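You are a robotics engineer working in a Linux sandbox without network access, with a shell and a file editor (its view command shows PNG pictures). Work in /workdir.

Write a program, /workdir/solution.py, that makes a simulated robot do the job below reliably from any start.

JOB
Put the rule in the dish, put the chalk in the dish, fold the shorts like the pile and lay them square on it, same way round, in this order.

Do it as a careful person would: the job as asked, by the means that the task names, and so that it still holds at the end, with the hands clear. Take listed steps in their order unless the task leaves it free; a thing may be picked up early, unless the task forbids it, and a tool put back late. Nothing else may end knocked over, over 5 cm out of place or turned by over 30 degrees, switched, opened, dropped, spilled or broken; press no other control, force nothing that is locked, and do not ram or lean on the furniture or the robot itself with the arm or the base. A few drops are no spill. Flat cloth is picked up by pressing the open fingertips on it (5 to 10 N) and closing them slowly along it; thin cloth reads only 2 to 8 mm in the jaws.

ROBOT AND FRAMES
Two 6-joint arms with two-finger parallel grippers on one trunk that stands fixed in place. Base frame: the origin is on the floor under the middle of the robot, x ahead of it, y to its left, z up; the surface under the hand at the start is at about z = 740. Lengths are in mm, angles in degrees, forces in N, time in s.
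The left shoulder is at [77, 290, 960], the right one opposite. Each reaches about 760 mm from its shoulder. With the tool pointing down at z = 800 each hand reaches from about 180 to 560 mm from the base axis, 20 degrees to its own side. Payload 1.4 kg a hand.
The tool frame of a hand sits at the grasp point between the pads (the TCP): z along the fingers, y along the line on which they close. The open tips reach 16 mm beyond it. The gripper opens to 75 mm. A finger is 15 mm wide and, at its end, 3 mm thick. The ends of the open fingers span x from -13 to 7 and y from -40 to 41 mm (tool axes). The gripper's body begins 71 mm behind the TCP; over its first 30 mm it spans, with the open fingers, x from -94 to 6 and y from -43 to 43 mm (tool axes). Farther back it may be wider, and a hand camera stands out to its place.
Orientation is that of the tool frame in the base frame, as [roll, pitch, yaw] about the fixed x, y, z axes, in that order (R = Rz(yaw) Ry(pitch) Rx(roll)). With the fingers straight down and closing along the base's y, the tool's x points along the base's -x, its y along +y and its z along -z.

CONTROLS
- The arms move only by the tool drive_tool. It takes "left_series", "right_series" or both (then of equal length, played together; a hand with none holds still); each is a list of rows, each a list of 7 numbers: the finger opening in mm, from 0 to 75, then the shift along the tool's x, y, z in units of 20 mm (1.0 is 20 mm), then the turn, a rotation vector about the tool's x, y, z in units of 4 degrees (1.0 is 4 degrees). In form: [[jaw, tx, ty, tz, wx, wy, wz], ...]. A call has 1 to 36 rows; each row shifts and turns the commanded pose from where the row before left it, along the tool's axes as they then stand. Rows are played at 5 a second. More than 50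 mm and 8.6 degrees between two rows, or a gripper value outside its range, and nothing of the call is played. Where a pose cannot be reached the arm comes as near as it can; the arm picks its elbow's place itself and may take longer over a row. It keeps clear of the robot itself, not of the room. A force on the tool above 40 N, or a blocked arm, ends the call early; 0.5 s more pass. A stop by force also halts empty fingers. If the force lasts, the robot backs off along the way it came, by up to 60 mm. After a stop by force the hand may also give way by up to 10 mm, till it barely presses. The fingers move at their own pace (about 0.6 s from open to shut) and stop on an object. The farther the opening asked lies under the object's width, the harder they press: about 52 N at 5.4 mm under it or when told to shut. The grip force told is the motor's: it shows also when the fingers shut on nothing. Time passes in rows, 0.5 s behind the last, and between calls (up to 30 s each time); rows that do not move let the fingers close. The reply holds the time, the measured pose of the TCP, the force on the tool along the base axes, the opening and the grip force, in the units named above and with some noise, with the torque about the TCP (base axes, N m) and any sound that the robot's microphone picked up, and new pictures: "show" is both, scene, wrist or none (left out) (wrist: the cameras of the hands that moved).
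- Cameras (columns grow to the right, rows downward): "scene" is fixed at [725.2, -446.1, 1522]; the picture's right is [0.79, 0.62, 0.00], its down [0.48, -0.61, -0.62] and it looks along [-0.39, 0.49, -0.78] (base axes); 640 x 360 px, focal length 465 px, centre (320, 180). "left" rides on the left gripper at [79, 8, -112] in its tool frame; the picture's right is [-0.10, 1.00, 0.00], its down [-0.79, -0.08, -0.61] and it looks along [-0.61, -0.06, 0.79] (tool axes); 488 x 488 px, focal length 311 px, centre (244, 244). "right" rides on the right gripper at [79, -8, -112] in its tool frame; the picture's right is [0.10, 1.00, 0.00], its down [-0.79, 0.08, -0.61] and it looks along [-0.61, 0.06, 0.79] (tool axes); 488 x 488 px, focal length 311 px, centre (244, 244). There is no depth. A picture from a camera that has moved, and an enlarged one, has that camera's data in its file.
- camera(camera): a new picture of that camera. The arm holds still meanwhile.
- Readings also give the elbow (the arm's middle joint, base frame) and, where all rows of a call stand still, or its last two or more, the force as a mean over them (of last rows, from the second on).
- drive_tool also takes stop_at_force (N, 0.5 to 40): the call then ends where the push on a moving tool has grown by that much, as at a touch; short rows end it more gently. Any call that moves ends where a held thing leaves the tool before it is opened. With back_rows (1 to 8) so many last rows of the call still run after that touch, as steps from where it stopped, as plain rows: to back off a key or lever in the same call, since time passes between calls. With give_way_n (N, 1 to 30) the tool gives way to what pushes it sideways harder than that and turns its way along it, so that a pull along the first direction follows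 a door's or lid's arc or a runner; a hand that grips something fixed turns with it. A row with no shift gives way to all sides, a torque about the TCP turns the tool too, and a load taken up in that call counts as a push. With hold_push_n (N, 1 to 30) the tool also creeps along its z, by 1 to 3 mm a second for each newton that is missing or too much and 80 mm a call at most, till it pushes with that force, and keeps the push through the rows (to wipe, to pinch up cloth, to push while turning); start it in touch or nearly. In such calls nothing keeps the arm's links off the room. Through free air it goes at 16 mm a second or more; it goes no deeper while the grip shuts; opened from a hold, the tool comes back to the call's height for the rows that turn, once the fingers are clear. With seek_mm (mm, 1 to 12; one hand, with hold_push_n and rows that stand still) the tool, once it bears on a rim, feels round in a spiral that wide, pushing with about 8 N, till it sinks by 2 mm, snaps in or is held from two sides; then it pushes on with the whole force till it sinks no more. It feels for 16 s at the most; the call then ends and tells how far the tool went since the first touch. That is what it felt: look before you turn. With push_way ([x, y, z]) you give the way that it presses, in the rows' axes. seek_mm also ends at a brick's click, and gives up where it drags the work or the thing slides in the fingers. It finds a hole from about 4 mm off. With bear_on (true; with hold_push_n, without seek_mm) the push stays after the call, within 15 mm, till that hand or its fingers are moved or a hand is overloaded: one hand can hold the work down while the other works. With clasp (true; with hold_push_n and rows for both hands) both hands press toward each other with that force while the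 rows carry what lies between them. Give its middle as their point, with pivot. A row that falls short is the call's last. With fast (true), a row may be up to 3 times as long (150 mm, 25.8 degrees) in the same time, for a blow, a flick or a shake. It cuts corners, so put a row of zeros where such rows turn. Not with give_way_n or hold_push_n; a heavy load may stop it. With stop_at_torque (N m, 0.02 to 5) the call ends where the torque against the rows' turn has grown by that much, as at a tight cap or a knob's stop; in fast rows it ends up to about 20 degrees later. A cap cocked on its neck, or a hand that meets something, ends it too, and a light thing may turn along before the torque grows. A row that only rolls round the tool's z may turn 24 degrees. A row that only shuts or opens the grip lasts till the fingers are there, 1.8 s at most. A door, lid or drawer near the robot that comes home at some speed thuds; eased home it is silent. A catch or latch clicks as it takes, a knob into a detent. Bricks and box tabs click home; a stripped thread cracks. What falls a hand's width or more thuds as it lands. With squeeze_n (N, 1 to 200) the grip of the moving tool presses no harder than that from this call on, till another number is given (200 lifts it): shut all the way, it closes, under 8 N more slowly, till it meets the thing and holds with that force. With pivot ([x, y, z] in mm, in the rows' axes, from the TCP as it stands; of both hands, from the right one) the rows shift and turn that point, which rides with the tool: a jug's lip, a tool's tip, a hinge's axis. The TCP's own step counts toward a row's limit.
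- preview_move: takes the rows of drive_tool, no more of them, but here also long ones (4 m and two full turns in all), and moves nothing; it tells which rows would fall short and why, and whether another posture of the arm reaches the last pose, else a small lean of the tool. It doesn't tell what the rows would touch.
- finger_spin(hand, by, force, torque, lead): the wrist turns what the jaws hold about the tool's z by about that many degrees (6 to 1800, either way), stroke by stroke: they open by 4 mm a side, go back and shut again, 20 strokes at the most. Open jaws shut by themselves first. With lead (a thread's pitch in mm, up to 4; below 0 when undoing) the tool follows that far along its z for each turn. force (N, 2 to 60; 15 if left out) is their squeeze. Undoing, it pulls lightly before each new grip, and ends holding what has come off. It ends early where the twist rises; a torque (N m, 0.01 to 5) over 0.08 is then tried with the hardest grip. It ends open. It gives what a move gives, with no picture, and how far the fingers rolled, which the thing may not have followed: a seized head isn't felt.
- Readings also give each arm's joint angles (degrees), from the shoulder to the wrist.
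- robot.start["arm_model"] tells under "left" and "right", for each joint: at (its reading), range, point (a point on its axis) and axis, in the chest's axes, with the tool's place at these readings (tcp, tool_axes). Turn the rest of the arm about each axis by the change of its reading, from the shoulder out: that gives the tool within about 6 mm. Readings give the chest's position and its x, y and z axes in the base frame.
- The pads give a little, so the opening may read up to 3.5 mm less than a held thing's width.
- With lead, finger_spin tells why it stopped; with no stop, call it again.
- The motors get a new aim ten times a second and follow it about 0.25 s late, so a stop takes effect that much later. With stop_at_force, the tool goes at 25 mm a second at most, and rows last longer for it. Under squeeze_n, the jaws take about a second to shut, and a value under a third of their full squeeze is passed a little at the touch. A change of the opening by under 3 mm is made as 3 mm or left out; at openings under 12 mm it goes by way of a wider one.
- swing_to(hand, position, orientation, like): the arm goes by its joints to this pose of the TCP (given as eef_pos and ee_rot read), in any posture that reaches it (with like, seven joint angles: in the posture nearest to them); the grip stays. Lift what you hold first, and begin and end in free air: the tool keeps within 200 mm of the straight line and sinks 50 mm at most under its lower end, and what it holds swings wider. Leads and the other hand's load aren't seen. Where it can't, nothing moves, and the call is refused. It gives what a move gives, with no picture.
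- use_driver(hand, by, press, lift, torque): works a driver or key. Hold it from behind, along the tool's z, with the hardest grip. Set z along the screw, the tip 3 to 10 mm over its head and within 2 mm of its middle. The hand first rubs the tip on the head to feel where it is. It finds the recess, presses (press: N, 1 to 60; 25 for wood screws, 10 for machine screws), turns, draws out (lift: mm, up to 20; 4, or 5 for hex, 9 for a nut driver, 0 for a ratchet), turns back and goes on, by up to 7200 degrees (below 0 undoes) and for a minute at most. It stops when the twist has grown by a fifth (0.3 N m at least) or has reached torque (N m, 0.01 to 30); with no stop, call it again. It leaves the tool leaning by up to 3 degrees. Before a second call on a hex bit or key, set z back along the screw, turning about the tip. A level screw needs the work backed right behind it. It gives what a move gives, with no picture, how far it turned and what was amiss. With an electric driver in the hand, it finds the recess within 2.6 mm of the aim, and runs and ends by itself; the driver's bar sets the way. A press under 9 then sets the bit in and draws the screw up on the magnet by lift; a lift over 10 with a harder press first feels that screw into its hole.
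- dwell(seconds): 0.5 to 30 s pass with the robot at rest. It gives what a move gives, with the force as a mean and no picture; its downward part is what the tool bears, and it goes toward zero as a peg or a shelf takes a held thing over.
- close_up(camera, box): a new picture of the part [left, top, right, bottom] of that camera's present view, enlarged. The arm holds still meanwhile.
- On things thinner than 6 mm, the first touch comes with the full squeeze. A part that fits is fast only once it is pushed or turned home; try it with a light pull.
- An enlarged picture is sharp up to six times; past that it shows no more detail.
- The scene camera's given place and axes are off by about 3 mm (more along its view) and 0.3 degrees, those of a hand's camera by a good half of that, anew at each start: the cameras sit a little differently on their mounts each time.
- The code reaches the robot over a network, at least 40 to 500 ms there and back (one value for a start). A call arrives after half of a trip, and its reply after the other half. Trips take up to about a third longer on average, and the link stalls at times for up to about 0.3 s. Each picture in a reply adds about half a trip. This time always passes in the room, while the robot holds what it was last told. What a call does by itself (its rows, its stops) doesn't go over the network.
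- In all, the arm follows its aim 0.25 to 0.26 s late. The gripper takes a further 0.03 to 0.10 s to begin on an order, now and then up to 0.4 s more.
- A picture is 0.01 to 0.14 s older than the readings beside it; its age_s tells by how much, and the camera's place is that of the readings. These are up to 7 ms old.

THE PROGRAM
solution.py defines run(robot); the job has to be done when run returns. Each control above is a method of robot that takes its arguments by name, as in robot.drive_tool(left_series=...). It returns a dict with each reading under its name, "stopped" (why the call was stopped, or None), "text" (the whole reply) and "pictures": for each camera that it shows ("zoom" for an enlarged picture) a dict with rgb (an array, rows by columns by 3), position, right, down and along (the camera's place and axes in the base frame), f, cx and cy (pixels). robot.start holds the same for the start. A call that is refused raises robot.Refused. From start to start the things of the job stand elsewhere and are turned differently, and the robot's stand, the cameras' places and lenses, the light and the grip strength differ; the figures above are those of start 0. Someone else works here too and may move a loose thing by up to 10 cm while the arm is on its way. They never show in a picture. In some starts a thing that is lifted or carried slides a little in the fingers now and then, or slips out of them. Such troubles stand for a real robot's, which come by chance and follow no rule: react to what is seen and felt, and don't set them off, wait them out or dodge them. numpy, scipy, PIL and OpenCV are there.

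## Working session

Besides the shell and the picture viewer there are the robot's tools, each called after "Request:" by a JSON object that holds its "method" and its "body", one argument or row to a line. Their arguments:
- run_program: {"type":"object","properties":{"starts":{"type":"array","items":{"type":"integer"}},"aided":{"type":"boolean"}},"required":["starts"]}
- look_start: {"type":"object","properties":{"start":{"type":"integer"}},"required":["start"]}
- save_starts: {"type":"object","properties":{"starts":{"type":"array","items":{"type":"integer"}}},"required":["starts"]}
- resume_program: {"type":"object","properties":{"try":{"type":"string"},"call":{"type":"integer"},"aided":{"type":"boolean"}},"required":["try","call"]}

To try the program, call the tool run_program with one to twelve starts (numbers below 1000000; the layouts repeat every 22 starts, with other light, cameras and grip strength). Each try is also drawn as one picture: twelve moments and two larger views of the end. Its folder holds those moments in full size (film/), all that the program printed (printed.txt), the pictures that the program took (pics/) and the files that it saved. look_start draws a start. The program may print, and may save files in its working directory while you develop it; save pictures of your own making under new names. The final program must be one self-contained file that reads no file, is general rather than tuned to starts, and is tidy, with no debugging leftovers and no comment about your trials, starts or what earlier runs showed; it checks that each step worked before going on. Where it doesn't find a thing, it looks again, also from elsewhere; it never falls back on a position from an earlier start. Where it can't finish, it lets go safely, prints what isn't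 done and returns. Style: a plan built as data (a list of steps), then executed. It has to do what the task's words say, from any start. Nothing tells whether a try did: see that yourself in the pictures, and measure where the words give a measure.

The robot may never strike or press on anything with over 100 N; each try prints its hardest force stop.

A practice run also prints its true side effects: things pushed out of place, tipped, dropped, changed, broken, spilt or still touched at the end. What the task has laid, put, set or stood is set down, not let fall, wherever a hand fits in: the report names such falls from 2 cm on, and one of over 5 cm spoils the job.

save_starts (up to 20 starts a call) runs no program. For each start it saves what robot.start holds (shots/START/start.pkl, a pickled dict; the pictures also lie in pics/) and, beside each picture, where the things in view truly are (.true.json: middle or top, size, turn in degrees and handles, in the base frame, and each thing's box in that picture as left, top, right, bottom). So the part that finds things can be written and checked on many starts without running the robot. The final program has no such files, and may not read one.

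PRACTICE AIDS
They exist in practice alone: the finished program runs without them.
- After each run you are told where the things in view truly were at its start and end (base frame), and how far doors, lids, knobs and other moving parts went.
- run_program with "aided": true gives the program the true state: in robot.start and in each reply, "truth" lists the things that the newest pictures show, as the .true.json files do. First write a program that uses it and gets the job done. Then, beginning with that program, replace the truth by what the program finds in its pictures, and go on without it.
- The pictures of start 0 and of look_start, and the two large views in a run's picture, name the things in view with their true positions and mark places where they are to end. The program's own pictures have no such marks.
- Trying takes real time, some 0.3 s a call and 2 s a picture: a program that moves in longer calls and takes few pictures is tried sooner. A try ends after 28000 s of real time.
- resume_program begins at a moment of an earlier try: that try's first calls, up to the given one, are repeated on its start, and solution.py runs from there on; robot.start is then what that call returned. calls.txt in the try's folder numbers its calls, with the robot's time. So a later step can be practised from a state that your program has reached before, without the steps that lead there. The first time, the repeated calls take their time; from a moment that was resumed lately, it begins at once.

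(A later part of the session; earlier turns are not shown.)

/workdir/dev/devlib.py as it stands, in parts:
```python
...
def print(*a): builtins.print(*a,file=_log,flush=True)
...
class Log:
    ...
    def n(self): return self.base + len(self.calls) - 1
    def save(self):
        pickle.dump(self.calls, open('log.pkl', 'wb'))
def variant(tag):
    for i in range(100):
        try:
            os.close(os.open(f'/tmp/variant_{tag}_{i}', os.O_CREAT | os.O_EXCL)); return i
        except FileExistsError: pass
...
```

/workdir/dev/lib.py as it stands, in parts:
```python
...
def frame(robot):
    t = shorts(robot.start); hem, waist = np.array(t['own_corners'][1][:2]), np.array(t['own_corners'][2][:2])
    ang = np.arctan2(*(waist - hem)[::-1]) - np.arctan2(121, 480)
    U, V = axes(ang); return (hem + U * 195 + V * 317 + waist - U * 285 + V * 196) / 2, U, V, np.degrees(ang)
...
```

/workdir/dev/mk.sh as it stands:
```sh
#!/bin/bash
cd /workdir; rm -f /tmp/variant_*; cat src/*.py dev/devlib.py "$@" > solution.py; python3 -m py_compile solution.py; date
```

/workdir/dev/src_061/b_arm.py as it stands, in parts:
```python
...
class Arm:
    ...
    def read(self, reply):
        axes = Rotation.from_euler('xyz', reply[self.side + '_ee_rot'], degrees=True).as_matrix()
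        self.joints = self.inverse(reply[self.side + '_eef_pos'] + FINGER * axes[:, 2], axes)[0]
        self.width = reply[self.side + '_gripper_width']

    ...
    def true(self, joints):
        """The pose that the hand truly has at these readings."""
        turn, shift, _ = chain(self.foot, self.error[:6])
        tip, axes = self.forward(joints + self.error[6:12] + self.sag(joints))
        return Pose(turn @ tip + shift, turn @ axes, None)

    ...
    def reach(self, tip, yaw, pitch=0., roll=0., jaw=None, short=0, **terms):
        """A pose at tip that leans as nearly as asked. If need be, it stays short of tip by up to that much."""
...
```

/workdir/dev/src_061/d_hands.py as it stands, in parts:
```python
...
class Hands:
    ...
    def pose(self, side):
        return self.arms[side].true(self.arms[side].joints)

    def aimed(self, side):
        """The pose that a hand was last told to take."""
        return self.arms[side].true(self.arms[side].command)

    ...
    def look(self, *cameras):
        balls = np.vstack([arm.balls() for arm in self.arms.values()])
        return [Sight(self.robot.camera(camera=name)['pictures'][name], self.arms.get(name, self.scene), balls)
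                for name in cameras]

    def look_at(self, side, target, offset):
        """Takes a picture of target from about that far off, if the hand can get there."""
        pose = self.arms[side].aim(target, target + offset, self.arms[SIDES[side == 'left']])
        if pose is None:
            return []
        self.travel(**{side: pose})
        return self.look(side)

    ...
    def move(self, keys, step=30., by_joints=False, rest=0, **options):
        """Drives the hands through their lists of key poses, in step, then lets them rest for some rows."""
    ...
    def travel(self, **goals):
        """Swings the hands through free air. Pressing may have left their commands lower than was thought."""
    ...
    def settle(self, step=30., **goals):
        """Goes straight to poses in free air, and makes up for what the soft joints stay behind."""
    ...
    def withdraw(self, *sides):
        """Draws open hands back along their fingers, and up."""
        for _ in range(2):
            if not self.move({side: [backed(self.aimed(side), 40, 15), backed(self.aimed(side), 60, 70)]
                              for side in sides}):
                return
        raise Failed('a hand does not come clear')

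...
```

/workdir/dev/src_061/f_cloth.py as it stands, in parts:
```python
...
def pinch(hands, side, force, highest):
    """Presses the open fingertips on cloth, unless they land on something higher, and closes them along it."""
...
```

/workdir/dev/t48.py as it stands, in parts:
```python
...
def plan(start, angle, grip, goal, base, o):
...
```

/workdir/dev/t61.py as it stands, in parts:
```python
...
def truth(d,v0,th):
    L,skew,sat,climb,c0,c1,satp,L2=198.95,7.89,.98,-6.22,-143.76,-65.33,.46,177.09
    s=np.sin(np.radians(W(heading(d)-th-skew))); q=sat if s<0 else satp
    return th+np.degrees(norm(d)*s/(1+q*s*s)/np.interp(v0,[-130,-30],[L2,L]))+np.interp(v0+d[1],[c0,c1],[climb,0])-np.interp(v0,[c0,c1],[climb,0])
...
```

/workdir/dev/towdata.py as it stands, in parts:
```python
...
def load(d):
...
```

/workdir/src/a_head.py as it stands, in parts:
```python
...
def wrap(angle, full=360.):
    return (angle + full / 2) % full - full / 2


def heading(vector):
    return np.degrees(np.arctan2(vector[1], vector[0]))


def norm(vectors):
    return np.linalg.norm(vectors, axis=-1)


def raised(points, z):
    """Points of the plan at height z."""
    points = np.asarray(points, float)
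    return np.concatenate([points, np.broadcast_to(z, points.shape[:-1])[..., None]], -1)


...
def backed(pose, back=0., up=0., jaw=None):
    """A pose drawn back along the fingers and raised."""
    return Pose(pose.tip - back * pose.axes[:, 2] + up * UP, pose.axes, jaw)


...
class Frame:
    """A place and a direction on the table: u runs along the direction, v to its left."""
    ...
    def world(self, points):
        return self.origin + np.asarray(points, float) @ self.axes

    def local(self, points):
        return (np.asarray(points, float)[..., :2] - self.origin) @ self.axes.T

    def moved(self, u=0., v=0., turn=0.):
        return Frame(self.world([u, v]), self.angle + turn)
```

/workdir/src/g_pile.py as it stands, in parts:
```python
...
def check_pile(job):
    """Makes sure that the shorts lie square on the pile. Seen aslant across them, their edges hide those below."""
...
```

```bash
cd /workdir && cat > dev/t86.py <<'E'
exec(open('/workdir/dev/off.py').read())
import re
R=pickle.load(open('/workdir/dev/t84.pkl','rb')); E=[]
for r in R:
    txt=open('/workdir/runs/%s/my.txt'%r['run']).read(); m=re.search(r'seen \[(.*?)\] (\S+) pile est \[(.*?)\] (\S+)',txt)
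    if int(r['run'][:3])<57: continue
    s=np.array(m[1].split(),float); pe=np.array(m[3].split(),float); wa=heading(r['P'][4]-r['P'][2])-90
    print(r['run'],'F',r['F'].round(),'neck',r['P'][4].round(),'waist ang %.1f'%wa,'| seen',s,m[2],'pe',pe,m[4],'| err',(s+pe-r['F']).round(),'rel err',(s-r['F']).round(), 'corners',r['C'].round().astype(int).tolist())
    E.append([*(s+pe-r['F']),*(s-r['F'])])
print(np.mean(E,0),np.std(E,0))
E
python3 dev/t86.py; grep checkpoint runs/062_start359/my.txt runs/057_start205/my.txt
```

```text
057_start199 F [-24.   1.] neck [-17.  -6.] waist ang 4.3 | seen [-16.6  -3. ] 4.4 pe [-2.3 -2.6] 0.1 | err [ 5. -7.] rel err [ 7. -4.] corners [[-77, -325], [-17, -4], [-279, -15], [-265, -301]]
057_start202 F [-5. -2.] neck [-1. -6.] waist ang 1.4 | seen [-4.9 -5.1] 2.2 pe [ 1.2 -1.6] -0.1 | err [ 2. -5.] rel err [ 0. -3.] corners [[-67, -313], [-1, -6], [-265, -9], [-276, -274]]
057_start203 F [-8. -6.] neck [  1. -16.] waist ang 0.1 | seen [  8.5 -19.5] -4.1 pe [ 7.7 -4.7] -0.7 | err [ 24. -18.] rel err [ 16. -13.] corners [[-283, -253], [-88, -327], [1, -13], [-229, 10]]
057_start205 F [  9. -16.] neck [ 12. -20.] waist ang -3.3 | seen [ 11.9 -19.5] -1.9 pe [-0.5 -1.6] -0.2 | err [ 2. -5.] rel err [ 3. -3.] corners [[-80, -324], [12, -20], [-253, -6], [-284, -270]]
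057_start206 F [-25.  17.] neck [-18.   7.] waist ang 6.6 | seen [-16.1  11.3] 6.6 pe [ 1.8 -0.2] 0.1 | err [10. -6.] rel err [ 9. -6.] corners [[-260, -297], [-65, -318], [-20, 13], [-280, -15]]
057_start209 F [ -3. -10.] neck [  2. -24.] waist ang 0.3 | seen [  2.  -13.2] 0.9 pe [ 4.1 -2.5] 0.2 | err [ 9. -6.] rel err [ 5. -4.] corners [[-283, -281], [-75, -309], [3, -15], [-265, -19]]
057_start210 F [-11.  -8.] neck [ -7. -15.] waist ang 1.4 | seen [ -4.4 -12.8] 1.7 pe [-6.4  0.6] 0.3 | err [-0. -4.] rel err [ 6. -5.] corners [[-65, -327], [-7, -15], [-266, -18], [-275, -288]]
057_start211 F [-17.   3.] neck [-11.  -1.] waist ang 4.8 | seen [-10.9  -0.6] 4.2 pe [-4.6 -3.5] 0.2 | err [ 2. -7.] rel err [ 6. -4.] corners [[-262, -300], [-67, -323], [-11, 0], [-264, -18]]
057_start212 F [-13.   3.] neck [-8. -1.] waist ang 3.8 | seen [-7.8 -2.4] 3.8 pe [12.9  7. ] 0.3 | err [18.  2.] rel err [ 5. -5.] corners [[-67, -318], [-8, -1], [-267, -14], [-275, -281]]
057_start216 F [-11.  -3.] neck [ -5. -10.] waist ang 1.7 | seen [-7.4 -9. ] 1.6 pe [ 1.  -1.1] -0.5 | err [ 5. -7.] rel err [ 4. -6.] corners [[-75, -317], [-5, -10], [-269, -9], [-282, -277]]
057_start217 F [-4. -3.] neck [ -1. -15.] waist ang 0.3 | seen [ 0.2 -4.4] 1.7 pe [ 7.1 -0.2] -0.5 | err [12. -1.] rel err [ 5. -1.] corners [[-282, -284], [-76, -305], [-1, -6], [-269, -14]]
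057_start218 F [-16.   4.] neck [-8. -8.] waist ang 4.0 | seen [-9.   0.1] 4.5 pe [-5.3 -0.7] -0.8 | err [ 1. -5.] rel err [ 7. -4.] corners [[-274, -276], [-71, -311], [-7, 1], [-257, -8]]
062_start332 F [-6.  4.] neck [-3. -3.] waist ang 0.6 | seen [-3.3 -2.4] 1.9 pe [2.7 3. ] 0.1 | err [ 5. -4.] rel err [ 3. -7.] corners [[-274, -284], [-75, -308], [-3, -3], [-270, -4]]
062_start333 F [-5. -3.] neck [ -3. -12.] waist ang -1.9 | seen [-6.7 -7.9] 0.2 pe [0.8 0.7] -0.4 | err [-1. -5.] rel err [-2. -5.] corners [[-293, -268], [-89, -313], [-3, -7], [-266, -7]]
062_start335 F [-7. 11.] neck [-3.  5.] waist ang -0.1 | seen [-4.4  8.2] 2.3 pe [ 4.3 -5.9] -0.7 | err [ 7. -9.] rel err [ 3. -3.] corners [[-273, -271], [-76, -304], [-3, 5], [-260, 8]]
062_start337 F [-19.  22.] neck [-15.  13.] waist ang 4.7 | seen [-14.9  18.4] 6.4 pe [2.5 0.9] -0.1 | err [ 7. -3.] rel err [ 4. -4.] corners [[-278, -275], [-69, -289], [-17, 18], [-278, -5]]
062_start340 F [-13.   8.] neck [-7.  2.] waist ang 2.1 | seen [-7.5  4. ] 2.8 pe [ 3.  -1.1] -0.3 | err [ 9. -5.] rel err [ 6. -4.] corners [[-267, -283], [-68, -310], [-7, 2], [-292, -13]]
062_start341 F [-5. -6.] neck [ -0. -13.] waist ang -0.1 | seen [ -0.6 -12.3] 0.2 pe [ 0.7 -1.6] 0.1 | err [ 5. -8.] rel err [ 4. -6.] corners [[-289, -270], [-84, -315], [-2, -11], [-263, -10]]
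062_start344 F [-14.   3.] neck [-9. -1.] waist ang 2.6 | seen [-8.5 -0.8] 2.6 pe [7.5 4.2] -0.0 | err [13.  0.] rel err [ 6. -4.] corners [[-75, -310], [-9, -1], [-266, -4], [-285, -273]]
062_start351 F [-6.  5.] neck [ 1. -4.] waist ang 1.8 | seen [-7.4 -1.1] 2.9 pe [9.  3.2] 0.5 | err [ 8. -3.] rel err [-1. -6.] corners [[-284, -266], [-88, -303], [1, 1], [-267, -8]]
062_start355 F [-3. -3.] neck [ 1. -9.] waist ang -1.0 | seen [-4.3 -6.7] 1.2 pe [1.5 1.9] -0.3 | err [ 0. -2.] rel err [-1. -4.] corners [[-284, -265], [-82, -315], [1, -7], [-257, 4]]
062_start357 F [-15.   7.] neck [-11.   2.] waist ang 0.5 | seen [-10.5   1.7] 1.8 pe [ 1.2 -5.4] -0.8 | err [  6. -11.] rel err [ 5. -6.] corners [[-280, -259], [-75, -300], [-11, 2], [-280, -3]]
062_start359 F [-38.  31.] neck [-28.  18.] waist ang 8.8 | seen [-25.8  23.7] 7.8 pe [0.2 5.2] 0.0 | err [12. -2.] rel err [12. -8.] corners [[-282, -277], [-63, -281], [-28, 27], [-282, -8]]
062_start362 F [-11.   1.] neck [-7. -6.] waist ang -0.1 | seen [-9.4 -5.3] 1.1 pe [2.  2.6] -0.3 | err [ 4. -4.] rel err [ 2. -6.] corners [[-280, -272], [-83, -315], [-7, -6], [-273, -6]]
[ 6.9 -5.1  4.7 -5. ] [5.8 3.8 3.9 2.2]
runs/062_start359/my.txt:== checkpoint survey call 49 clock 87.5 real 73
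runs/062_start359/my.txt:== checkpoint put_in_dish call 68 clock 120.2 real 97
runs/062_start359/my.txt:== checkpoint put_in_dish call 89 clock 153.6 real 121
runs/062_start359/my.txt:== checkpoint make_room call 123 clock 215.5 real 200
runs/062_start359/my.txt:== checkpoint fold_lengthwise call 156 clock 278.0 real 554
runs/062_start359/my.txt:== checkpoint locate_halved call 167 clock 300.8 real 571
runs/062_start359/my.txt:== checkpoint measure_pile call 184 clock 318.9 real 592
runs/062_start359/my.txt:== checkpoint make_way call 185 clock 319.7 real 593
runs/062_start359/my.txt:== checkpoint fold_across call 203 clock 362.4 real 916
runs/062_start359/my.txt:== checkpoint locate_folded call 207 clock 366.7 real 947
runs/062_start359/my.txt:== checkpoint lay_on_pile call 253 clock 413.1 real 1275
runs/062_start359/my.txt:== checkpoint check_pile call 263 clock 429.6 real 1293
runs/062_start359/my.txt:== checkpoint check_dish call 267 clock 434.9 real 1297
runs/057_start205/my.txt:== checkpoint survey call 49 clock 104.1 real 72
runs/057_start205/my.txt:== checkpoint put_in_dish call 68 clock 143.9 real 120
runs/057_start205/my.txt:== checkpoint put_in_dish call 88 clock 181.8 real 148
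runs/057_start205/my.txt:== checkpoint make_room call 122 clock 254.8 real 283
runs/057_start205/my.txt:== checkpoint fold_lengthwise call 154 clock 325.9 real 717
runs/057_start205/my.txt:== checkpoint locate_halved call 165 clock 352.6 real 745
runs/057_start205/my.txt:== checkpoint measure_pile call 182 clock 376.6 real 771
runs/057_start205/my.txt:== checkpoint make_way call 183 clock 377.8 real 772
runs/057_start205/my.txt:== checkpoint fold_across call 201 clock 426.2 real 1120
runs/057_start205/my.txt:== checkpoint locate_folded call 205 clock 431.6 real 1161
runs/057_start205/my.txt:== checkpoint lay_on_pile call 251 clock 494.4 real 1539
runs/057_start205/my.txt:== checkpoint check_pile call 261 clock 514.5 real 1550
runs/057_start205/my.txt:== checkpoint check_dish call 265 clock 521.4 real 1554
```

```bash
cd /workdir && cat > dev/e29.py <<'E'
def pile_truth(job):
    p = job.hands.robot.truth['pile1']; return Frame(p['centre'][:2], p['yaw'] + 90).moved(139, 158.5)
def ints(a): return np.round(a).astype(int).tolist()
def rep(job, tag):
    h = job.hands; t = h.robot.truth['work shorts']; f = job.true; P = np.array(t['own_corners'] + [t['neck']]); tip = h.pose('right').tip
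    print(tag, h.robot.n(), 'tip', ints(f.local(tip)), round(tip[2]), 'w', round(h.arms['right'].width, 1), 'F', ints(h.robot.last['right_ft_force']), 'corners', ints(f.local(np.array(t['corners']))), 'own', ints(f.local(P)), 'z', ints(P[:, 2]), 'top', t['top_z'], 'pile', f.local(pile_truth(job).origin))
def view(job):
    job.hands.look_at('right', raised(job.true.world([-139, -158]), 780), [-40, 40, 400]); rep(job, 'view')
def tug(job, place, yaw, opening, force, lift, gain=1.):
    h = job.hands; arm = h.arms['right']; top = job.pile.top; goal = job.pile.frame.moved(0, -3, .5)
    def at(frame, height, jaw=None):
        return arm.reach(raised(frame.world(place), top + height), frame.angle + yaw, 12, 0, jaw, level=21., floor=top + 25, room=5)
    h.travel(right=at(job.frame, 90, opening)); h.settle(right=at(job.frame, 28)); rep(job, 'above')
    ok = pinch(h, 'right', force, top + 40); rep(job, 'pinched %s' % ok); z = h.pose('right').tip[2] - top
    print('pinch height', z, 'shift', job.true.local(goal.world(place)) - job.true.local(job.frame.world(place)))
    h.move(dict(right=[at(job.frame, z + lift)]), 8., rest=2); rep(job, 'lifted')
    to = Frame(job.frame.origin + gain * (goal.origin - job.frame.origin), job.frame.angle + gain * (goal.angle - job.frame.angle))
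    h.settle(8., right=at(to, z + lift)); rep(job, 'moved'); h.look('right')
    h.settle(8., right=at(to, z + 4)); rep(job, 'lowered')
    h.move(dict(right=[backed(h.aimed('right'), 0, 0, opening + 10)]), rest=4); rep(job, 'opened')
    h.withdraw('right')
V = [((-50, -110), -87, 50, 10, 15), ((-50, -110), 0, 50, 10, 15), ((-120, -170), -87, 60, 12, 25), ((-45, -160), -87, 40, 10, 15), ((-50, -45), -87, 50, 10, 15)]
def body(job):
    h = job.hands; v = variant('a'); job.true = pile_truth(job); print('variant', v, V[v]); view(job)
    tug(job, *V[v])
    view(job)
    try: check_pile(job)
    finally: print('seen', job.pile.frame.local(job.frame.origin), job.frame.angle - job.pile.frame.angle)
E
dev/mk.sh dev/e29.py
```

```text
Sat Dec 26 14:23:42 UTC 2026
```

Request:
{"method": "resume_program", "body": {
  "try": "062_start359",
  "call": 263,
  "aided": true
}}

```text
start 359: the program ran to its end; ended at 479 s after 27 calls; force stops 0; side effects: none; picture: runs/063_start359/film.png
truly, at the start (base frame, mm): rule middle [422.0, 62.0, 751.0], turned -83.0 degrees; crew dish top [242.0, 111.0, 744.0], turned -93.0 degrees; chalk middle [566.0, 84.0, 751.0], turned 22.0 degrees; work shorts middle [418.0, -310.0, 743.0], its own corners (two of the hem, then the upper outer ends) [[209.0, 27.0, 746.0], [153.0, -605.0, 746.0], [641.0, -529.0, 747.0], [675.0, -137.0, 751.0]], the middle of its top edge [659.0, -331.0, 742.0], 100% lying open; dish middle [242.0, 111.0, 754.0], turned -93.0 degrees
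truly, at the end (base frame, mm): rule middle [250.0, 88.0, 755.0], turned -3.0 degrees; crew dish top [242.0, 111.0, 744.0], turned -93.0 degrees; chalk middle [276.0, 141.0, 755.0], turned -3.0 degrees; work shorts middle [440.0, -794.0, 782.0], its own corners (two of the hem, then the upper outer ends) [[507.0, -954.0, 774.0], [538.0, -943.0, 773.0], [590.0, -805.0, 774.0], [596.0, -841.0, 784.0]], the middle of its top edge [565.0, -659.0, 786.0], 30% lying open; dish middle [242.0, 111.0, 754.0], turned -93.0 degrees; folded shorts middle [457.0, -824.0, 764.0], turned -87.0 degrees; folded shorts middle [438.0, -825.0, 748.0], turned -90.0 degrees
```

```bash
cd /workdir; cut -c1-260 runs/063_start359/my.txt; ls runs/063_start359/pics; cat > dev/pics.py <<'E'
import sys,glob
from PIL import Image,ImageDraw
fs=[]
for a in sys.argv[1:]:
    r,_,sel=a.partition(':'); d=sorted(glob.glob('/workdir/runs/%s_start*'%r))[0]; L=sorted(glob.glob(d+'/pics/*right.png'))
    fs+=[L[int(i)] for i in sel.split(',')] if sel else L
n=min(len(fs),3); im=Image.new('RGB',(488*n,488*((len(fs)+n-1)//n)))
for i,f in enumerate(fs):
    p=Image.open(f).convert('RGB'); ImageDraw.Draw(p).text((4,4),f.split('/')[3]+' '+f.split('/')[-1],fill=(255,255,0)); im.paste(p,(488*(i%n),488*(i//n)))
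im.save('/workdir/view/s.png')
E
python3 dev/pics.py 063
```

```text
resumed from /workdir/runs/062_start359/state_4296.pkl
variant 0 ((-50, -110), -87, 50, 10, 15)
view 265 tip [-218, -86] 1006 w 74.9 F [3, -9, 2] corners [[-282, -277], [-63, -281], [-28, 27], [-282, -8]] own [[-95, -291], [-63, -281], [-2, -147], [-14, -178], [-28, 18]] z [774, 772, 774, 787, 783] top 801.0 pile [0. 0.]
above 269 tip [-58, -90] 803 w 50.2 F [-8, 6, 0] corners [[-282, -277], [-63, -281], [-28, 27], [-282, -8]] own [[-95, -291], [-63, -281], [-2, -147], [-14, -178], [-28, 18]] z [774, 772, 774, 787, 783] top 801.0 pile [0. 0.]
pinched True 273 tip [-54, -109] 774 w 4.7 F [-7, 5, 11] corners [[-274, -277], [-63, -282], [-24, 12], [-255, -3]] own [[-95, -291], [-63, -282], [-1, -148], [2, -181], [-23, -14]] z [774, 772, 774, 782, 791] top 823.0 pile [ 1.  -0.1]
pinch height 4.090648998701681 shift [ 11.2 -21.3]
lifted 274 tip [-53, -106] 779 w 4.7 F [7, -6, 3] corners [[-275, -277], [-63, -282], [-24, 13], [-257, -3]] own [[-95, -291], [-63, -282], [-1, -148], [2, -179], [-23, -13]] z [774, 772, 774, 783, 791] top 821.0 pile [ 1.  -0.1]
moved 277 tip [-50, -111] 781 w 4.4 F [8, -7, 0] corners [[-273, -277], [-63, -282], [-23, 11], [-250, -4]] own [[-95, -291], [-63, -282], [-1, -148], [6, -181], [-21, -16]] z [774, 772, 774, 783, 788] top 826.0 pile [ 1.  -0.1]
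lowered 279 tip [-50, -112] 779 w 4.4 F [-1, 0, 4] corners [[-273, -277], [-63, -282], [-23, 10], [-249, -5]] own [[-95, -291], [-63, -282], [-1, -148], [6, -182], [-21, -17]] z [774, 772, 774, 783, 792] top 827.0 pile [ 1.  -0.1]
opened 280 tip [-40, -110] 784 w 59.5 F [-5, 4, 3] corners [[-276, -276], [-63, -282], [-24, 15], [-260, -1]] own [[-95, -291], [-63, -282], [-3, -147], [2, -186], [-21, -6]] z [774, 772, 774, 782, 788] top 817.0 pile [ 1.  -0.1]
view 283 tip [-220, -81] 1007 w 74.6 F [1, -2, -2] corners [[-276, -276], [-63, -282], [-24, 18], [-265, 0]] own [[-95, -291], [-63, -282], [-4, -147], [0, -183], [-22, 1]] z [774, 773, 774, 784, 786] top 810.0 pile [ 1.  -0.1]
   track 290 F(586.4 -653.3 3.0) -> F(556.4 -643.5 9.3) sd [2.3 1.9 0.6] z 783.4 truth [[-99, -298], [-67, -293], [7, -165], [7, -201], [6, -17]]
seen [-23.9  16. ] 8.45112488086962
305_right.json
305_right.png
319_right.json
319_right.png
324_right.json
324_right.png
326_right.json
326_right.png
329_right.json
329_right.png
331_right.json
331_right.png
```

View /workdir/view/s.png

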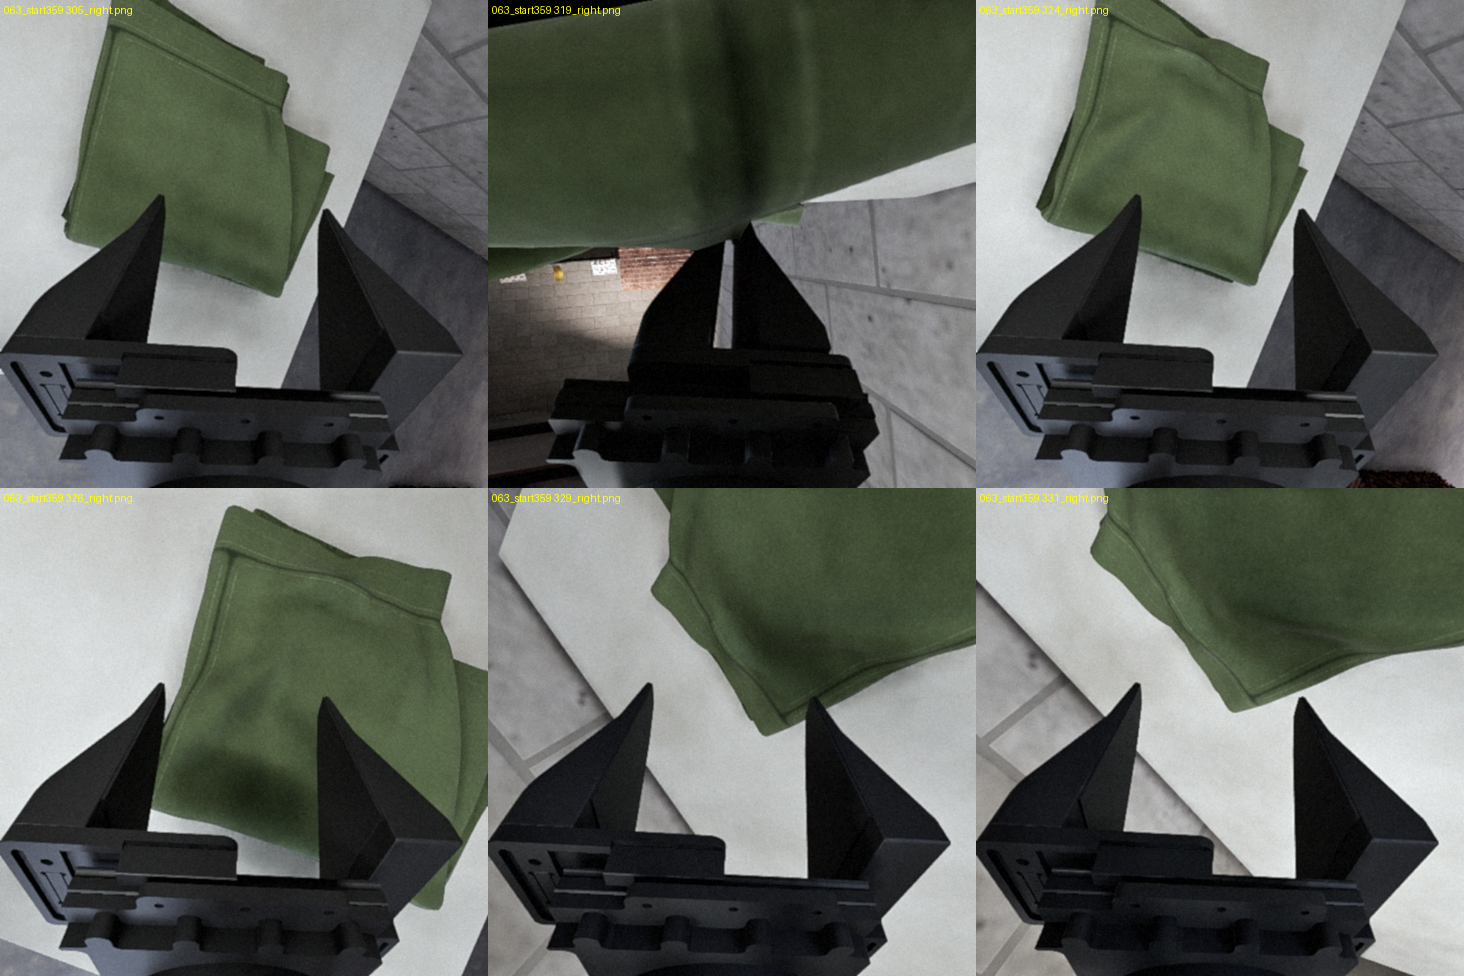

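```bash
cd /workdir && cat > dev/t87.py <<'E'
exec(open('/workdir/dev/off.py').read())
R=pickle.load(open('/workdir/dev/t84.pkl','rb')); rows=[]
for r in R:
    S=[s for s in r['S']]; P=[s for s in S if s['plan'] is not None]; g=P[-1]['grip']; slant=heading(-g)
    v=np.array([s['tip'][1] for s in P]); plan=np.array([s['plan'] for s in P]); tr=np.array([wrap(heading(s['F']-s['tip'])-slant) for s in P]); nk=np.array([wrap(heading(s['P'][4]-s['tip'])-slant) for s in P])
    at=lambda a,x:np.interp(-x,-v,a); tip=S[-1]['tip']; fin=wrap(heading(r['F']-tip)-slant)
    f=Frame(r['f'],r['ang']); Rr=norm(f.world([-250,-250])-[77,-290]); sw=plan.max()
    wa=heading(r['P'][4]-r['P'][2])-90; sp=r['C'][np.argmax(r['C']@[-1,1])]; sa=heading(r['F']-sp)
    under=r['P'][0]-r['P'][1]; top=r['P'][3]-r['P'][2]
    rows.append(dict(n=r['run'],fin=fin,end=P[-1]['end'],err=fin-P[-1]['end'],rem=at(plan,-170)-P[-1]['end'],rem140=at(plan,-140)-P[-1]['end'],rem100=at(plan,-100)-P[-1]['end'],e170=at(tr-plan,-170),e100=at(tr-plan,-100),e0=at(tr-plan,0),e200=at(tr-plan,200),h=max(Rr-640,0),sw=sw,ang=r['ang'],wa=wa,sa=sa,slant=slant-44.5,len=norm(g)-350,u0=at(np.array([s['tip'][0] for s in P]),0),z=at(np.array([s['z'] for s in P]),-170),topv=top[1],underv=under[1]))
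K=[k for k in rows[0] if k!='n']; X={k:np.array([r[k] for r in rows]) for k in K}
for k in K: print('%-7s mean %6.1f sd %4.1f corr with err %5.2f'%(k,X[k].mean(),X[k].std(),np.corrcoef(X[k],X['err'])[0,1]))
def fit(y,keys):
    M=np.c_[np.ones(len(y)),np.array([X[k]-X[k].mean() for k in keys],float).T]; c=np.linalg.lstsq(M,y,rcond=None)[0]; s=(y-M@c).std(); se=s*np.sqrt(np.diag(np.linalg.inv(M.T@M)))
    print({k:'%.3f+-%.3f'%(x,e) for k,x,e in zip(['1']+keys,c,se)},'sd %.2f -> %.2f'%(y.std(),s))
for ks in (['rem'],['rem140'],['rem100'],['sw'],['sw','rem'],['sw','rem100'],['sw','h'],['sw','rem','h'],['sw','rem','e170'],['sw','rem','slant'],['sw','rem','e200'],['sw','rem','topv'],['sw','rem','underv'],['sw','rem','u0'],['sw','rem','z']): fit(X['err'],ks)
pickle.dump(rows,open('/workdir/dev/t87.pkl','wb'))
E
python3 dev/t87.py
```

```text
fin     mean    2.2 sd  2.6 corr with err  0.94
end     mean   -1.7 sd  1.0 corr with err -0.45
err     mean    4.0 sd  2.9 corr with err  1.00
rem     mean    3.4 sd  4.3 corr with err -0.03
rem140  mean   11.5 sd  6.4 corr with err  0.17
rem100  mean   25.3 sd  6.8 corr with err  0.48
e170    mean    3.6 sd  2.3 corr with err  0.77
e100    mean    0.7 sd  1.4 corr with err -0.26
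e0      mean    1.2 sd  2.3 corr with err -0.36
e200    mean    3.2 sd  1.6 corr with err -0.07
h       mean   14.4 sd 20.2 corr with err -0.41
sw      mean   41.2 sd 12.4 corr with err  0.69
ang     mean   -1.1 sd  7.8 corr with err -0.62
wa      mean    2.8 sd  2.9 corr with err  0.92
sa      mean    3.5 sd  3.0 corr with err  0.85
slant   mean    0.3 sd  0.9 corr with err -0.00
len     mean   -1.8 sd  5.6 corr with err -0.13
u0      mean  -20.5 sd 17.3 corr with err  0.63
z       mean   67.1 sd  3.1 corr with err -0.28
topv    mean   -6.0 sd 13.7 corr with err -0.18
underv  mean   22.1 sd 16.6 corr with err -0.15
{'1': '3.978+-0.369', 'rem': '-0.017+-0.085'} sd 2.86 -> 2.86
{'1': '3.978+-0.364', 'rem140': '0.074+-0.057'} sd 2.86 -> 2.82
{'1': '3.978+-0.323', 'rem100': '0.204+-0.048'} sd 2.86 -> 2.50
{'1': '3.978+-0.267', 'sw': '0.159+-0.022'} sd 2.86 -> 2.07
{'1': '3.978+-0.267', 'sw': '0.159+-0.022', 'rem': '-0.012+-0.062'} sd 2.86 -> 2.07
{'1': '3.978+-0.255', 'sw': '0.136+-0.023', 'rem100': '0.102+-0.041'} sd 2.86 -> 1.97
{'1': '3.978+-0.259', 'sw': '0.143+-0.022', 'h': '-0.027+-0.014'} sd 2.86 -> 2.00
{'1': '3.978+-0.258', 'sw': '0.142+-0.022', 'rem': '-0.046+-0.061', 'h': '-0.030+-0.014'} sd 2.86 -> 2.00
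{'1': '3.978+-0.151', 'sw': '0.060+-0.015', 'rem': '0.281+-0.043', 'e170': '1.049+-0.093'} sd 2.86 -> 1.17
{'1': '3.978+-0.267', 'sw': '0.159+-0.022', 'rem': '-0.007+-0.062', 'slant': '-0.137+-0.294'} sd 2.86 -> 2.07
{'1': '3.978+-0.267', 'sw': '0.160+-0.022', 'rem': '-0.024+-0.067', 'e200': '0.079+-0.179'} sd 2.86 -> 2.07
{'1': '3.978+-0.263', 'sw': '0.156+-0.021', 'rem': '0.011+-0.063', 'topv': '-0.027+-0.020'} sd 2.86 -> 2.04
{'1': '3.978+-0.262', 'sw': '0.158+-0.021', 'rem': '-0.013+-0.060', 'underv': '-0.024+-0.016'} sd 2.86 -> 2.03
{'1': '3.978+-0.264', 'sw': '0.121+-0.039', 'rem': '-0.008+-0.061', 'u0': '0.032+-0.028'} sd 2.86 -> 2.05
{'1': '3.978+-0.266', 'sw': '0.168+-0.025', 'rem': '0.005+-0.066', 'z': '0.075+-0.107'} sd 2.86 -> 2.06
```

```bash
cd /workdir && cat > dev/t88.py <<'E'
exec(open('/workdir/dev/off.py').read())
from scipy.stats import norm as N
R=pickle.load(open('/workdir/dev/t84.pkl','rb')); rows=[]; SW={}
AIM={54:(-2,-12),55:(5,-17),56:(-1,-11),57:(0,7)}
for r in R:
    n=int(r['run'][:3]); lay=int(r['run'].split('start')[1])%22; f=Frame(r['f'],r['ang']); Rr=norm(f.world([-250,-250])-[77,-290]); sw=max(s['plan'] for s in r['S'] if s['plan'] is not None); SW.setdefault(lay,[]).append(sw)
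    aim=np.array(AIM[n] if n<62 else [np.interp(Rr,[635,690],p) for p in ((1,-9),(7,23))],float)-[0,.5*sw*(n>=57)]
    if n==62: aim+=np.interp(Rr,[635,690],[-.2,1.5])*np.array([2.2,-2.2])
    P=np.r_[r['C'],r['P']]; lo,hi=P.min(0),P.max(0); sp=r['C'][np.argmax(r['C']@[-1,1])]; w=r['C'][np.argmax(r['C']@[1,1])]
    rows.append((n,sw,Rr,*aim,hi[0],w[0],-278-lo[0],hi[1],w[1],sp[1],-317-lo[1]))
for s,(dish,rule,chalk,own,pile) in eval(open('/workdir/dev/j058.txt').read()).items():
    f=Frame(pile[:2],pile[2]+90).moved(139,158.5); P=f.local(np.array(own,float)); d=P[4]-P[2]; F=(P[2]+P[3])/2+196*d/norm(d); sw=np.mean(SW.get(s%22,[28])); w=max(F[1]-5,P[4,1])
    rows.append((58,sw,norm(f.world([-250,-250])-[77,-290]),0,7-.5*sw,P[:,0].max(),P[4,0],np.nan,np.nan,w,np.nan,-317-P[:,1].min()))
A=np.array(rows); names='waist Fu crease spine Fv spineC hem'.split(); sg=np.array([[1,0],[1,0],[-1,0],[0,1],[0,1],[0,1],[0,-1]])
def ev(p,m):
    sw=A[m,1]-40; h=np.clip(A[m,2]-635,0,55)/55; aim=np.c_[p[0]+p[2]*sw+p[4]*h,p[1]+p[3]*sw+p[5]*h]
    return A[m,5:]+(aim-A[m,3:5])@sg.T
def loss(p,m,s=5):
    E=ev(p,m); q=np.nan_to_num(N.cdf((15-E)/s)*N.cdf((25+E)/s),nan=1); return 1-q.prod(1).mean()
for name,m in (('new',A[:,0]>=57),('all',A[:,0]>0),('56+',A[:,0]>=56)):
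    print(name,m.sum())
    for p in ([0,-13,0,-.5,0,0],[0,-13,0,-.5,-3,6],[0,-13,0,-.5,-6,13],minimize(loss,[0,-13,0,-.5,0,0],args=(m,),method='Powell').x,np.r_[minimize(lambda p:loss(np.r_[p,0,0],m),[0,-13,0,-.5],method='Powell').x,0,0]):
        E=ev(p,m); print('  ',np.round(p,2),'loss %.3f'%loss(p,m),'fails',((E>15)|(E<-25)).any(1).sum(),'mean',np.nanmean(E,0).round(),'sd',np.nanstd(E,0).round(1))
print(names)
E
python3 dev/t88.py
```

```text
new 36
   [  0.  -13.    0.   -0.5   0.    0. ] loss 0.242 fails 2 mean [  3.  -4.   1.  -5.  -8. -13.  -1.] sd [4.7 8.8 5.9 8.8 9.9 7.1 7.3]
   [  0.  -13.    0.   -0.5  -3.    6. ] loss 0.191 fails 2 mean [  1.  -5.   2.  -2.  -5. -10.  -3.] sd [4.5 8.3 6.2 9.2 9.  7.5 7.3]
   [  0.  -13.    0.   -0.5  -6.   13. ] loss 0.208 fails 4 mean [ 0. -6.  4.  2. -2. -6. -6.] sd [ 4.6  8.   6.6 10.2  8.7  8.8  8.3]
   [  0.6 -12.3  -0.   -0.4  -4.5   7.4] loss 0.187 fails 2 mean [ 1. -5.  2. -1. -4. -8. -4.] sd [4.5 8.2 6.3 9.3 9.  7.7 7.2]
   [-1.3 -9.2  0.1 -0.5  0.   0. ] loss 0.203 fails 3 mean [ 1. -5.  2. -1. -4. -9. -4.] sd [4.7 8.5 6.1 8.8 9.8 7.1 7.4]
all 72
   [  0.  -13.    0.   -0.5   0.    0. ] loss 0.312 fails 11 mean [  0.  -9.   2.  -0.  -3. -13.  -4.] sd [ 5.3 11.6  5.7  8.9 10.5  7.5  8.3]
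   [  0.  -13.    0.   -0.5  -3.    6. ] loss 0.298 fails 12 mean [ -1. -10.   2.   2.  -1. -11.  -6.] sd [ 5.  11.1  5.8  8.6  9.6  8.1  7.8]
   [  0.  -13.    0.   -0.5  -6.   13. ] loss 0.332 fails 15 mean [ -1. -11.   3.   4.   1.  -9.  -8.] sd [ 4.9 10.8  6.1  8.9  9.2  9.4  8.1]
   [  3.  -15.    0.2  -0.5  -4.8   7.5] loss 0.279 fails 8 mean [  2.  -7.  -0.   0.  -3. -12.  -5.] sd [4.9 9.6 6.7 8.7 9.7 8.1 7.8]
   [  1.4 -12.3   0.2  -0.6   0.    0. ] loss 0.301 fails 11 mean [  2.  -7.  -0.   0.  -2. -12.  -5.] sd [ 5.  10.   6.5  8.7 10.3  7.8  8.3]
56+ 48
   [  0.  -13.    0.   -0.5   0.    0. ] loss 0.257 fails 5 mean [  2.  -5.   1.  -3.  -6. -13.  -1.] sd [ 4.7  9.9  5.3  8.9 10.1  7.3  7.5]
   [  0.  -13.    0.   -0.5  -3.    6. ] loss 0.220 fails 5 mean [  1.  -6.   2.  -1.  -4. -11.  -4.] sd [4.4 9.4 5.5 8.8 9.3 7.9 7.3]
   [  0.  -13.    0.   -0.5  -6.   13. ] loss 0.248 fails 7 mean [-0. -8.  3.  2. -1. -8. -7.] sd [4.4 9.1 5.9 9.6 9.  9.3 8. ]
   [  1.1 -12.3   0.1  -0.5  -4.3   5.2] loss 0.214 fails 4 mean [  2.  -6.   1.  -0.  -3. -10.  -4.] sd [4.4 8.6 5.9 8.9 9.5 7.6 7.3]
   [-0.7 -9.9  0.2 -0.5  0.   0. ] loss 0.226 fails 6 mean [  1.  -6.   1.  -0.  -3. -10.  -5.] sd [ 4.7  8.9  5.7  8.8 10.   7.4  7.5]
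['waist', 'Fu', 'crease', 'spine', 'Fv', 'spineC', 'hem']
```

```bash
cd /workdir && python3 - <<'E'
s=open('dev/e29.py').read(); s=s[:s.index('def tug')]
s+='''def tug(job, place, yaw, opening, force, lift, shift, turn=0., roll=30):
    h = job.hands; arm = h.arms['right']; top = job.pile.top
    def at(part, height, jaw=None, roll=0):
        return arm.reach(raised(job.frame.world(place) + part * np.array(shift) @ job.pile.frame.axes, top + height), job.frame.angle + yaw + part * turn, 12, roll, jaw, level=21., floor=top + 25, room=5)
    h.travel(right=at(0, 90, opening)); h.settle(right=at(0, 34)); rep(job, 'above')
    ok = pinch(h, 'right', force, top + 40); rep(job, 'pinched %s' % ok); z = h.pose('right').tip[2] - top
    print('pinch height', z)
    h.settle(8., right=at(0, z + lift, roll=roll)); rep(job, 'lifted')
    h.settle(8., right=at(1, z + lift, roll=roll)); rep(job, 'moved')
    h.move(dict(right=[backed(h.aimed('right'), 0, 5, 40)]), rest=3); rep(job, 'opened')
    h.withdraw('right')
V = [((-245, -45), -87, 60, 10, 15, (-25, 0), 4, 40), ((-245, -45), -87, 45, 8, 10, (-25, 0), 4, 0), ((-258, -45), -87, 60, 10, 15, (-25, 0), 4, 55)]
def body(job):
    h = job.hands; v = variant('a'); job.true = pile_truth(job); print('variant', v, V[v]); view(job)
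    tug(job, *V[v])
    view(job)
    try: check_pile(job)
    finally: print('seen', job.pile.frame.local(job.frame.origin), job.frame.angle - job.pile.frame.angle)
'''
open('dev/e30.py','w').write(s)
E
dev/mk.sh dev/e30.py
```

```text
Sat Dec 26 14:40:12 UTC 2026
```

Request:
{"method": "resume_program", "body": {
  "try": "062_start359",
  "call": 263,
  "aided": true
}}

```text
start 359: the program ran to its end; ended at 480 s after 27 calls; force stops 0; side effects: none; picture: runs/064_start359/film.png
truly, at the start (base frame, mm): rule middle [422.0, 62.0, 751.0], turned -83.0 degrees; crew dish top [242.0, 111.0, 744.0], turned -93.0 degrees; chalk middle [566.0, 84.0, 751.0], turned 22.0 degrees; work shorts middle [418.0, -310.0, 743.0], its own corners (two of the hem, then the upper outer ends) [[209.0, 27.0, 746.0], [153.0, -605.0, 746.0], [641.0, -529.0, 747.0], [675.0, -137.0, 751.0]], the middle of its top edge [659.0, -331.0, 742.0], 100% lying open; dish middle [242.0, 111.0, 754.0], turned -93.0 degrees
truly, at the end (base frame, mm): rule middle [250.0, 88.0, 755.0], turned -3.0 degrees; crew dish top [242.0, 111.0, 744.0], turned -93.0 degrees; chalk middle [276.0, 141.0, 755.0], turned -3.0 degrees; work shorts middle [410.0, -783.0, 780.0], its own corners (two of the hem, then the upper outer ends) [[502.0, -954.0, 774.0], [527.0, -936.0, 777.0], [563.0, -781.0, 776.0], [553.0, -809.0, 799.0]], the middle of its top edge [511.0, -626.0, 762.0], 31% lying open; dish middle [242.0, 111.0, 754.0], turned -93.0 degrees; folded shorts middle [457.0, -824.0, 764.0], turned -87.0 degrees; folded shorts middle [438.0, -825.0, 748.0], turned -90.0 degrees
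```

```bash
cd /workdir; cut -c1-260 runs/064_start359/my.txt; python3 dev/pics.py 064
```

```text
resumed from /workdir/runs/062_start359/state_4296.pkl
variant 0 ((-245, -45), -87, 60, 10, 15, (-25, 0), 4, 40)
view 265 tip [-219, -85] 1006 w 74.9 F [2, -8, 2] corners [[-282, -277], [-63, -281], [-28, 27], [-282, -8]] own [[-95, -291], [-63, -281], [-2, -147], [-14, -178], [-28, 18]] z [774, 772, 774, 787, 783] top 801.0 pile [0. 0.]
above 269 tip [-262, -53] 803 w 60.1 F [-2, 2, -2] corners [[-282, -277], [-63, -281], [-28, 27], [-282, -8]] own [[-95, -291], [-63, -281], [-2, -147], [-14, -178], [-28, 18]] z [774, 772, 774, 787, 783] top 801.0 pile [0. 0.]
pinched True 274 tip [-261, -54] 775 w 13.0 F [-3, 4, 11] corners [[-284, -277], [-63, -282], [-46, 34], [-281, -12]] own [[-95, -291], [-63, -282], [-8, -138], [-18, -167], [-44, 26]] z [774, 773, 776, 796, 782] top 809.0 pile [ 1.  -0.1]
pinch height 4.780456280150588
lifted 277 tip [-262, -52] 787 w 7.8 F [1, -7, -2] corners [[-287, -277], [-63, -282], [-54, 35], [-284, -11]] own [[-95, -291], [-63, -282], [-13, -134], [-24, -163], [-52, 28]] z [774, 773, 775, 798, 775] top 813.0 pile [ 1.  -0.1]
moved 279 tip [-287, -50] 788 w 7.8 F [2, 1, -2] corners [[-293, -277], [-74, -274], [-77, 44], [-305, -6]] own [[-100, -291], [-74, -274], [-30, -120], [-42, -148], [-77, 38]] z [774, 777, 776, 801, 767] top 815.0 pile [ 1.  -0.1]
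opened 280 tip [-288, -52] 793 w 39.8 F [2, -5, -1] corners [[-293, -277], [-74, -274], [-76, 40], [-308, -4]] own [[-100, -291], [-74, -274], [-30, -121], [-41, -149], [-74, 36]] z [774, 777, 776, 799, 762] top 807.0 pile [ 1.  -0.1]
view 283 tip [-218, -83] 1016 w 74.9 F [-2, 8, -3] corners [[-293, -277], [-74, -274], [-76, 40], [-308, -4]] own [[-100, -291], [-74, -274], [-30, -121], [-41, -149], [-74, 36]] z [774, 777, 776, 799, 762] top 806.0 pile [ 1.  -0.1]
   track 290 F(586.4 -653.3 3.0) -> F(562.8 -648.7 3.1) sd [2.4 2.6 0.6] z 781.0 truth [[-77, -302], [-51, -285], [-7, -132], [-18, -160], [-50, 25]]
seen [-17.4   9.8] 2.273853683135566
```

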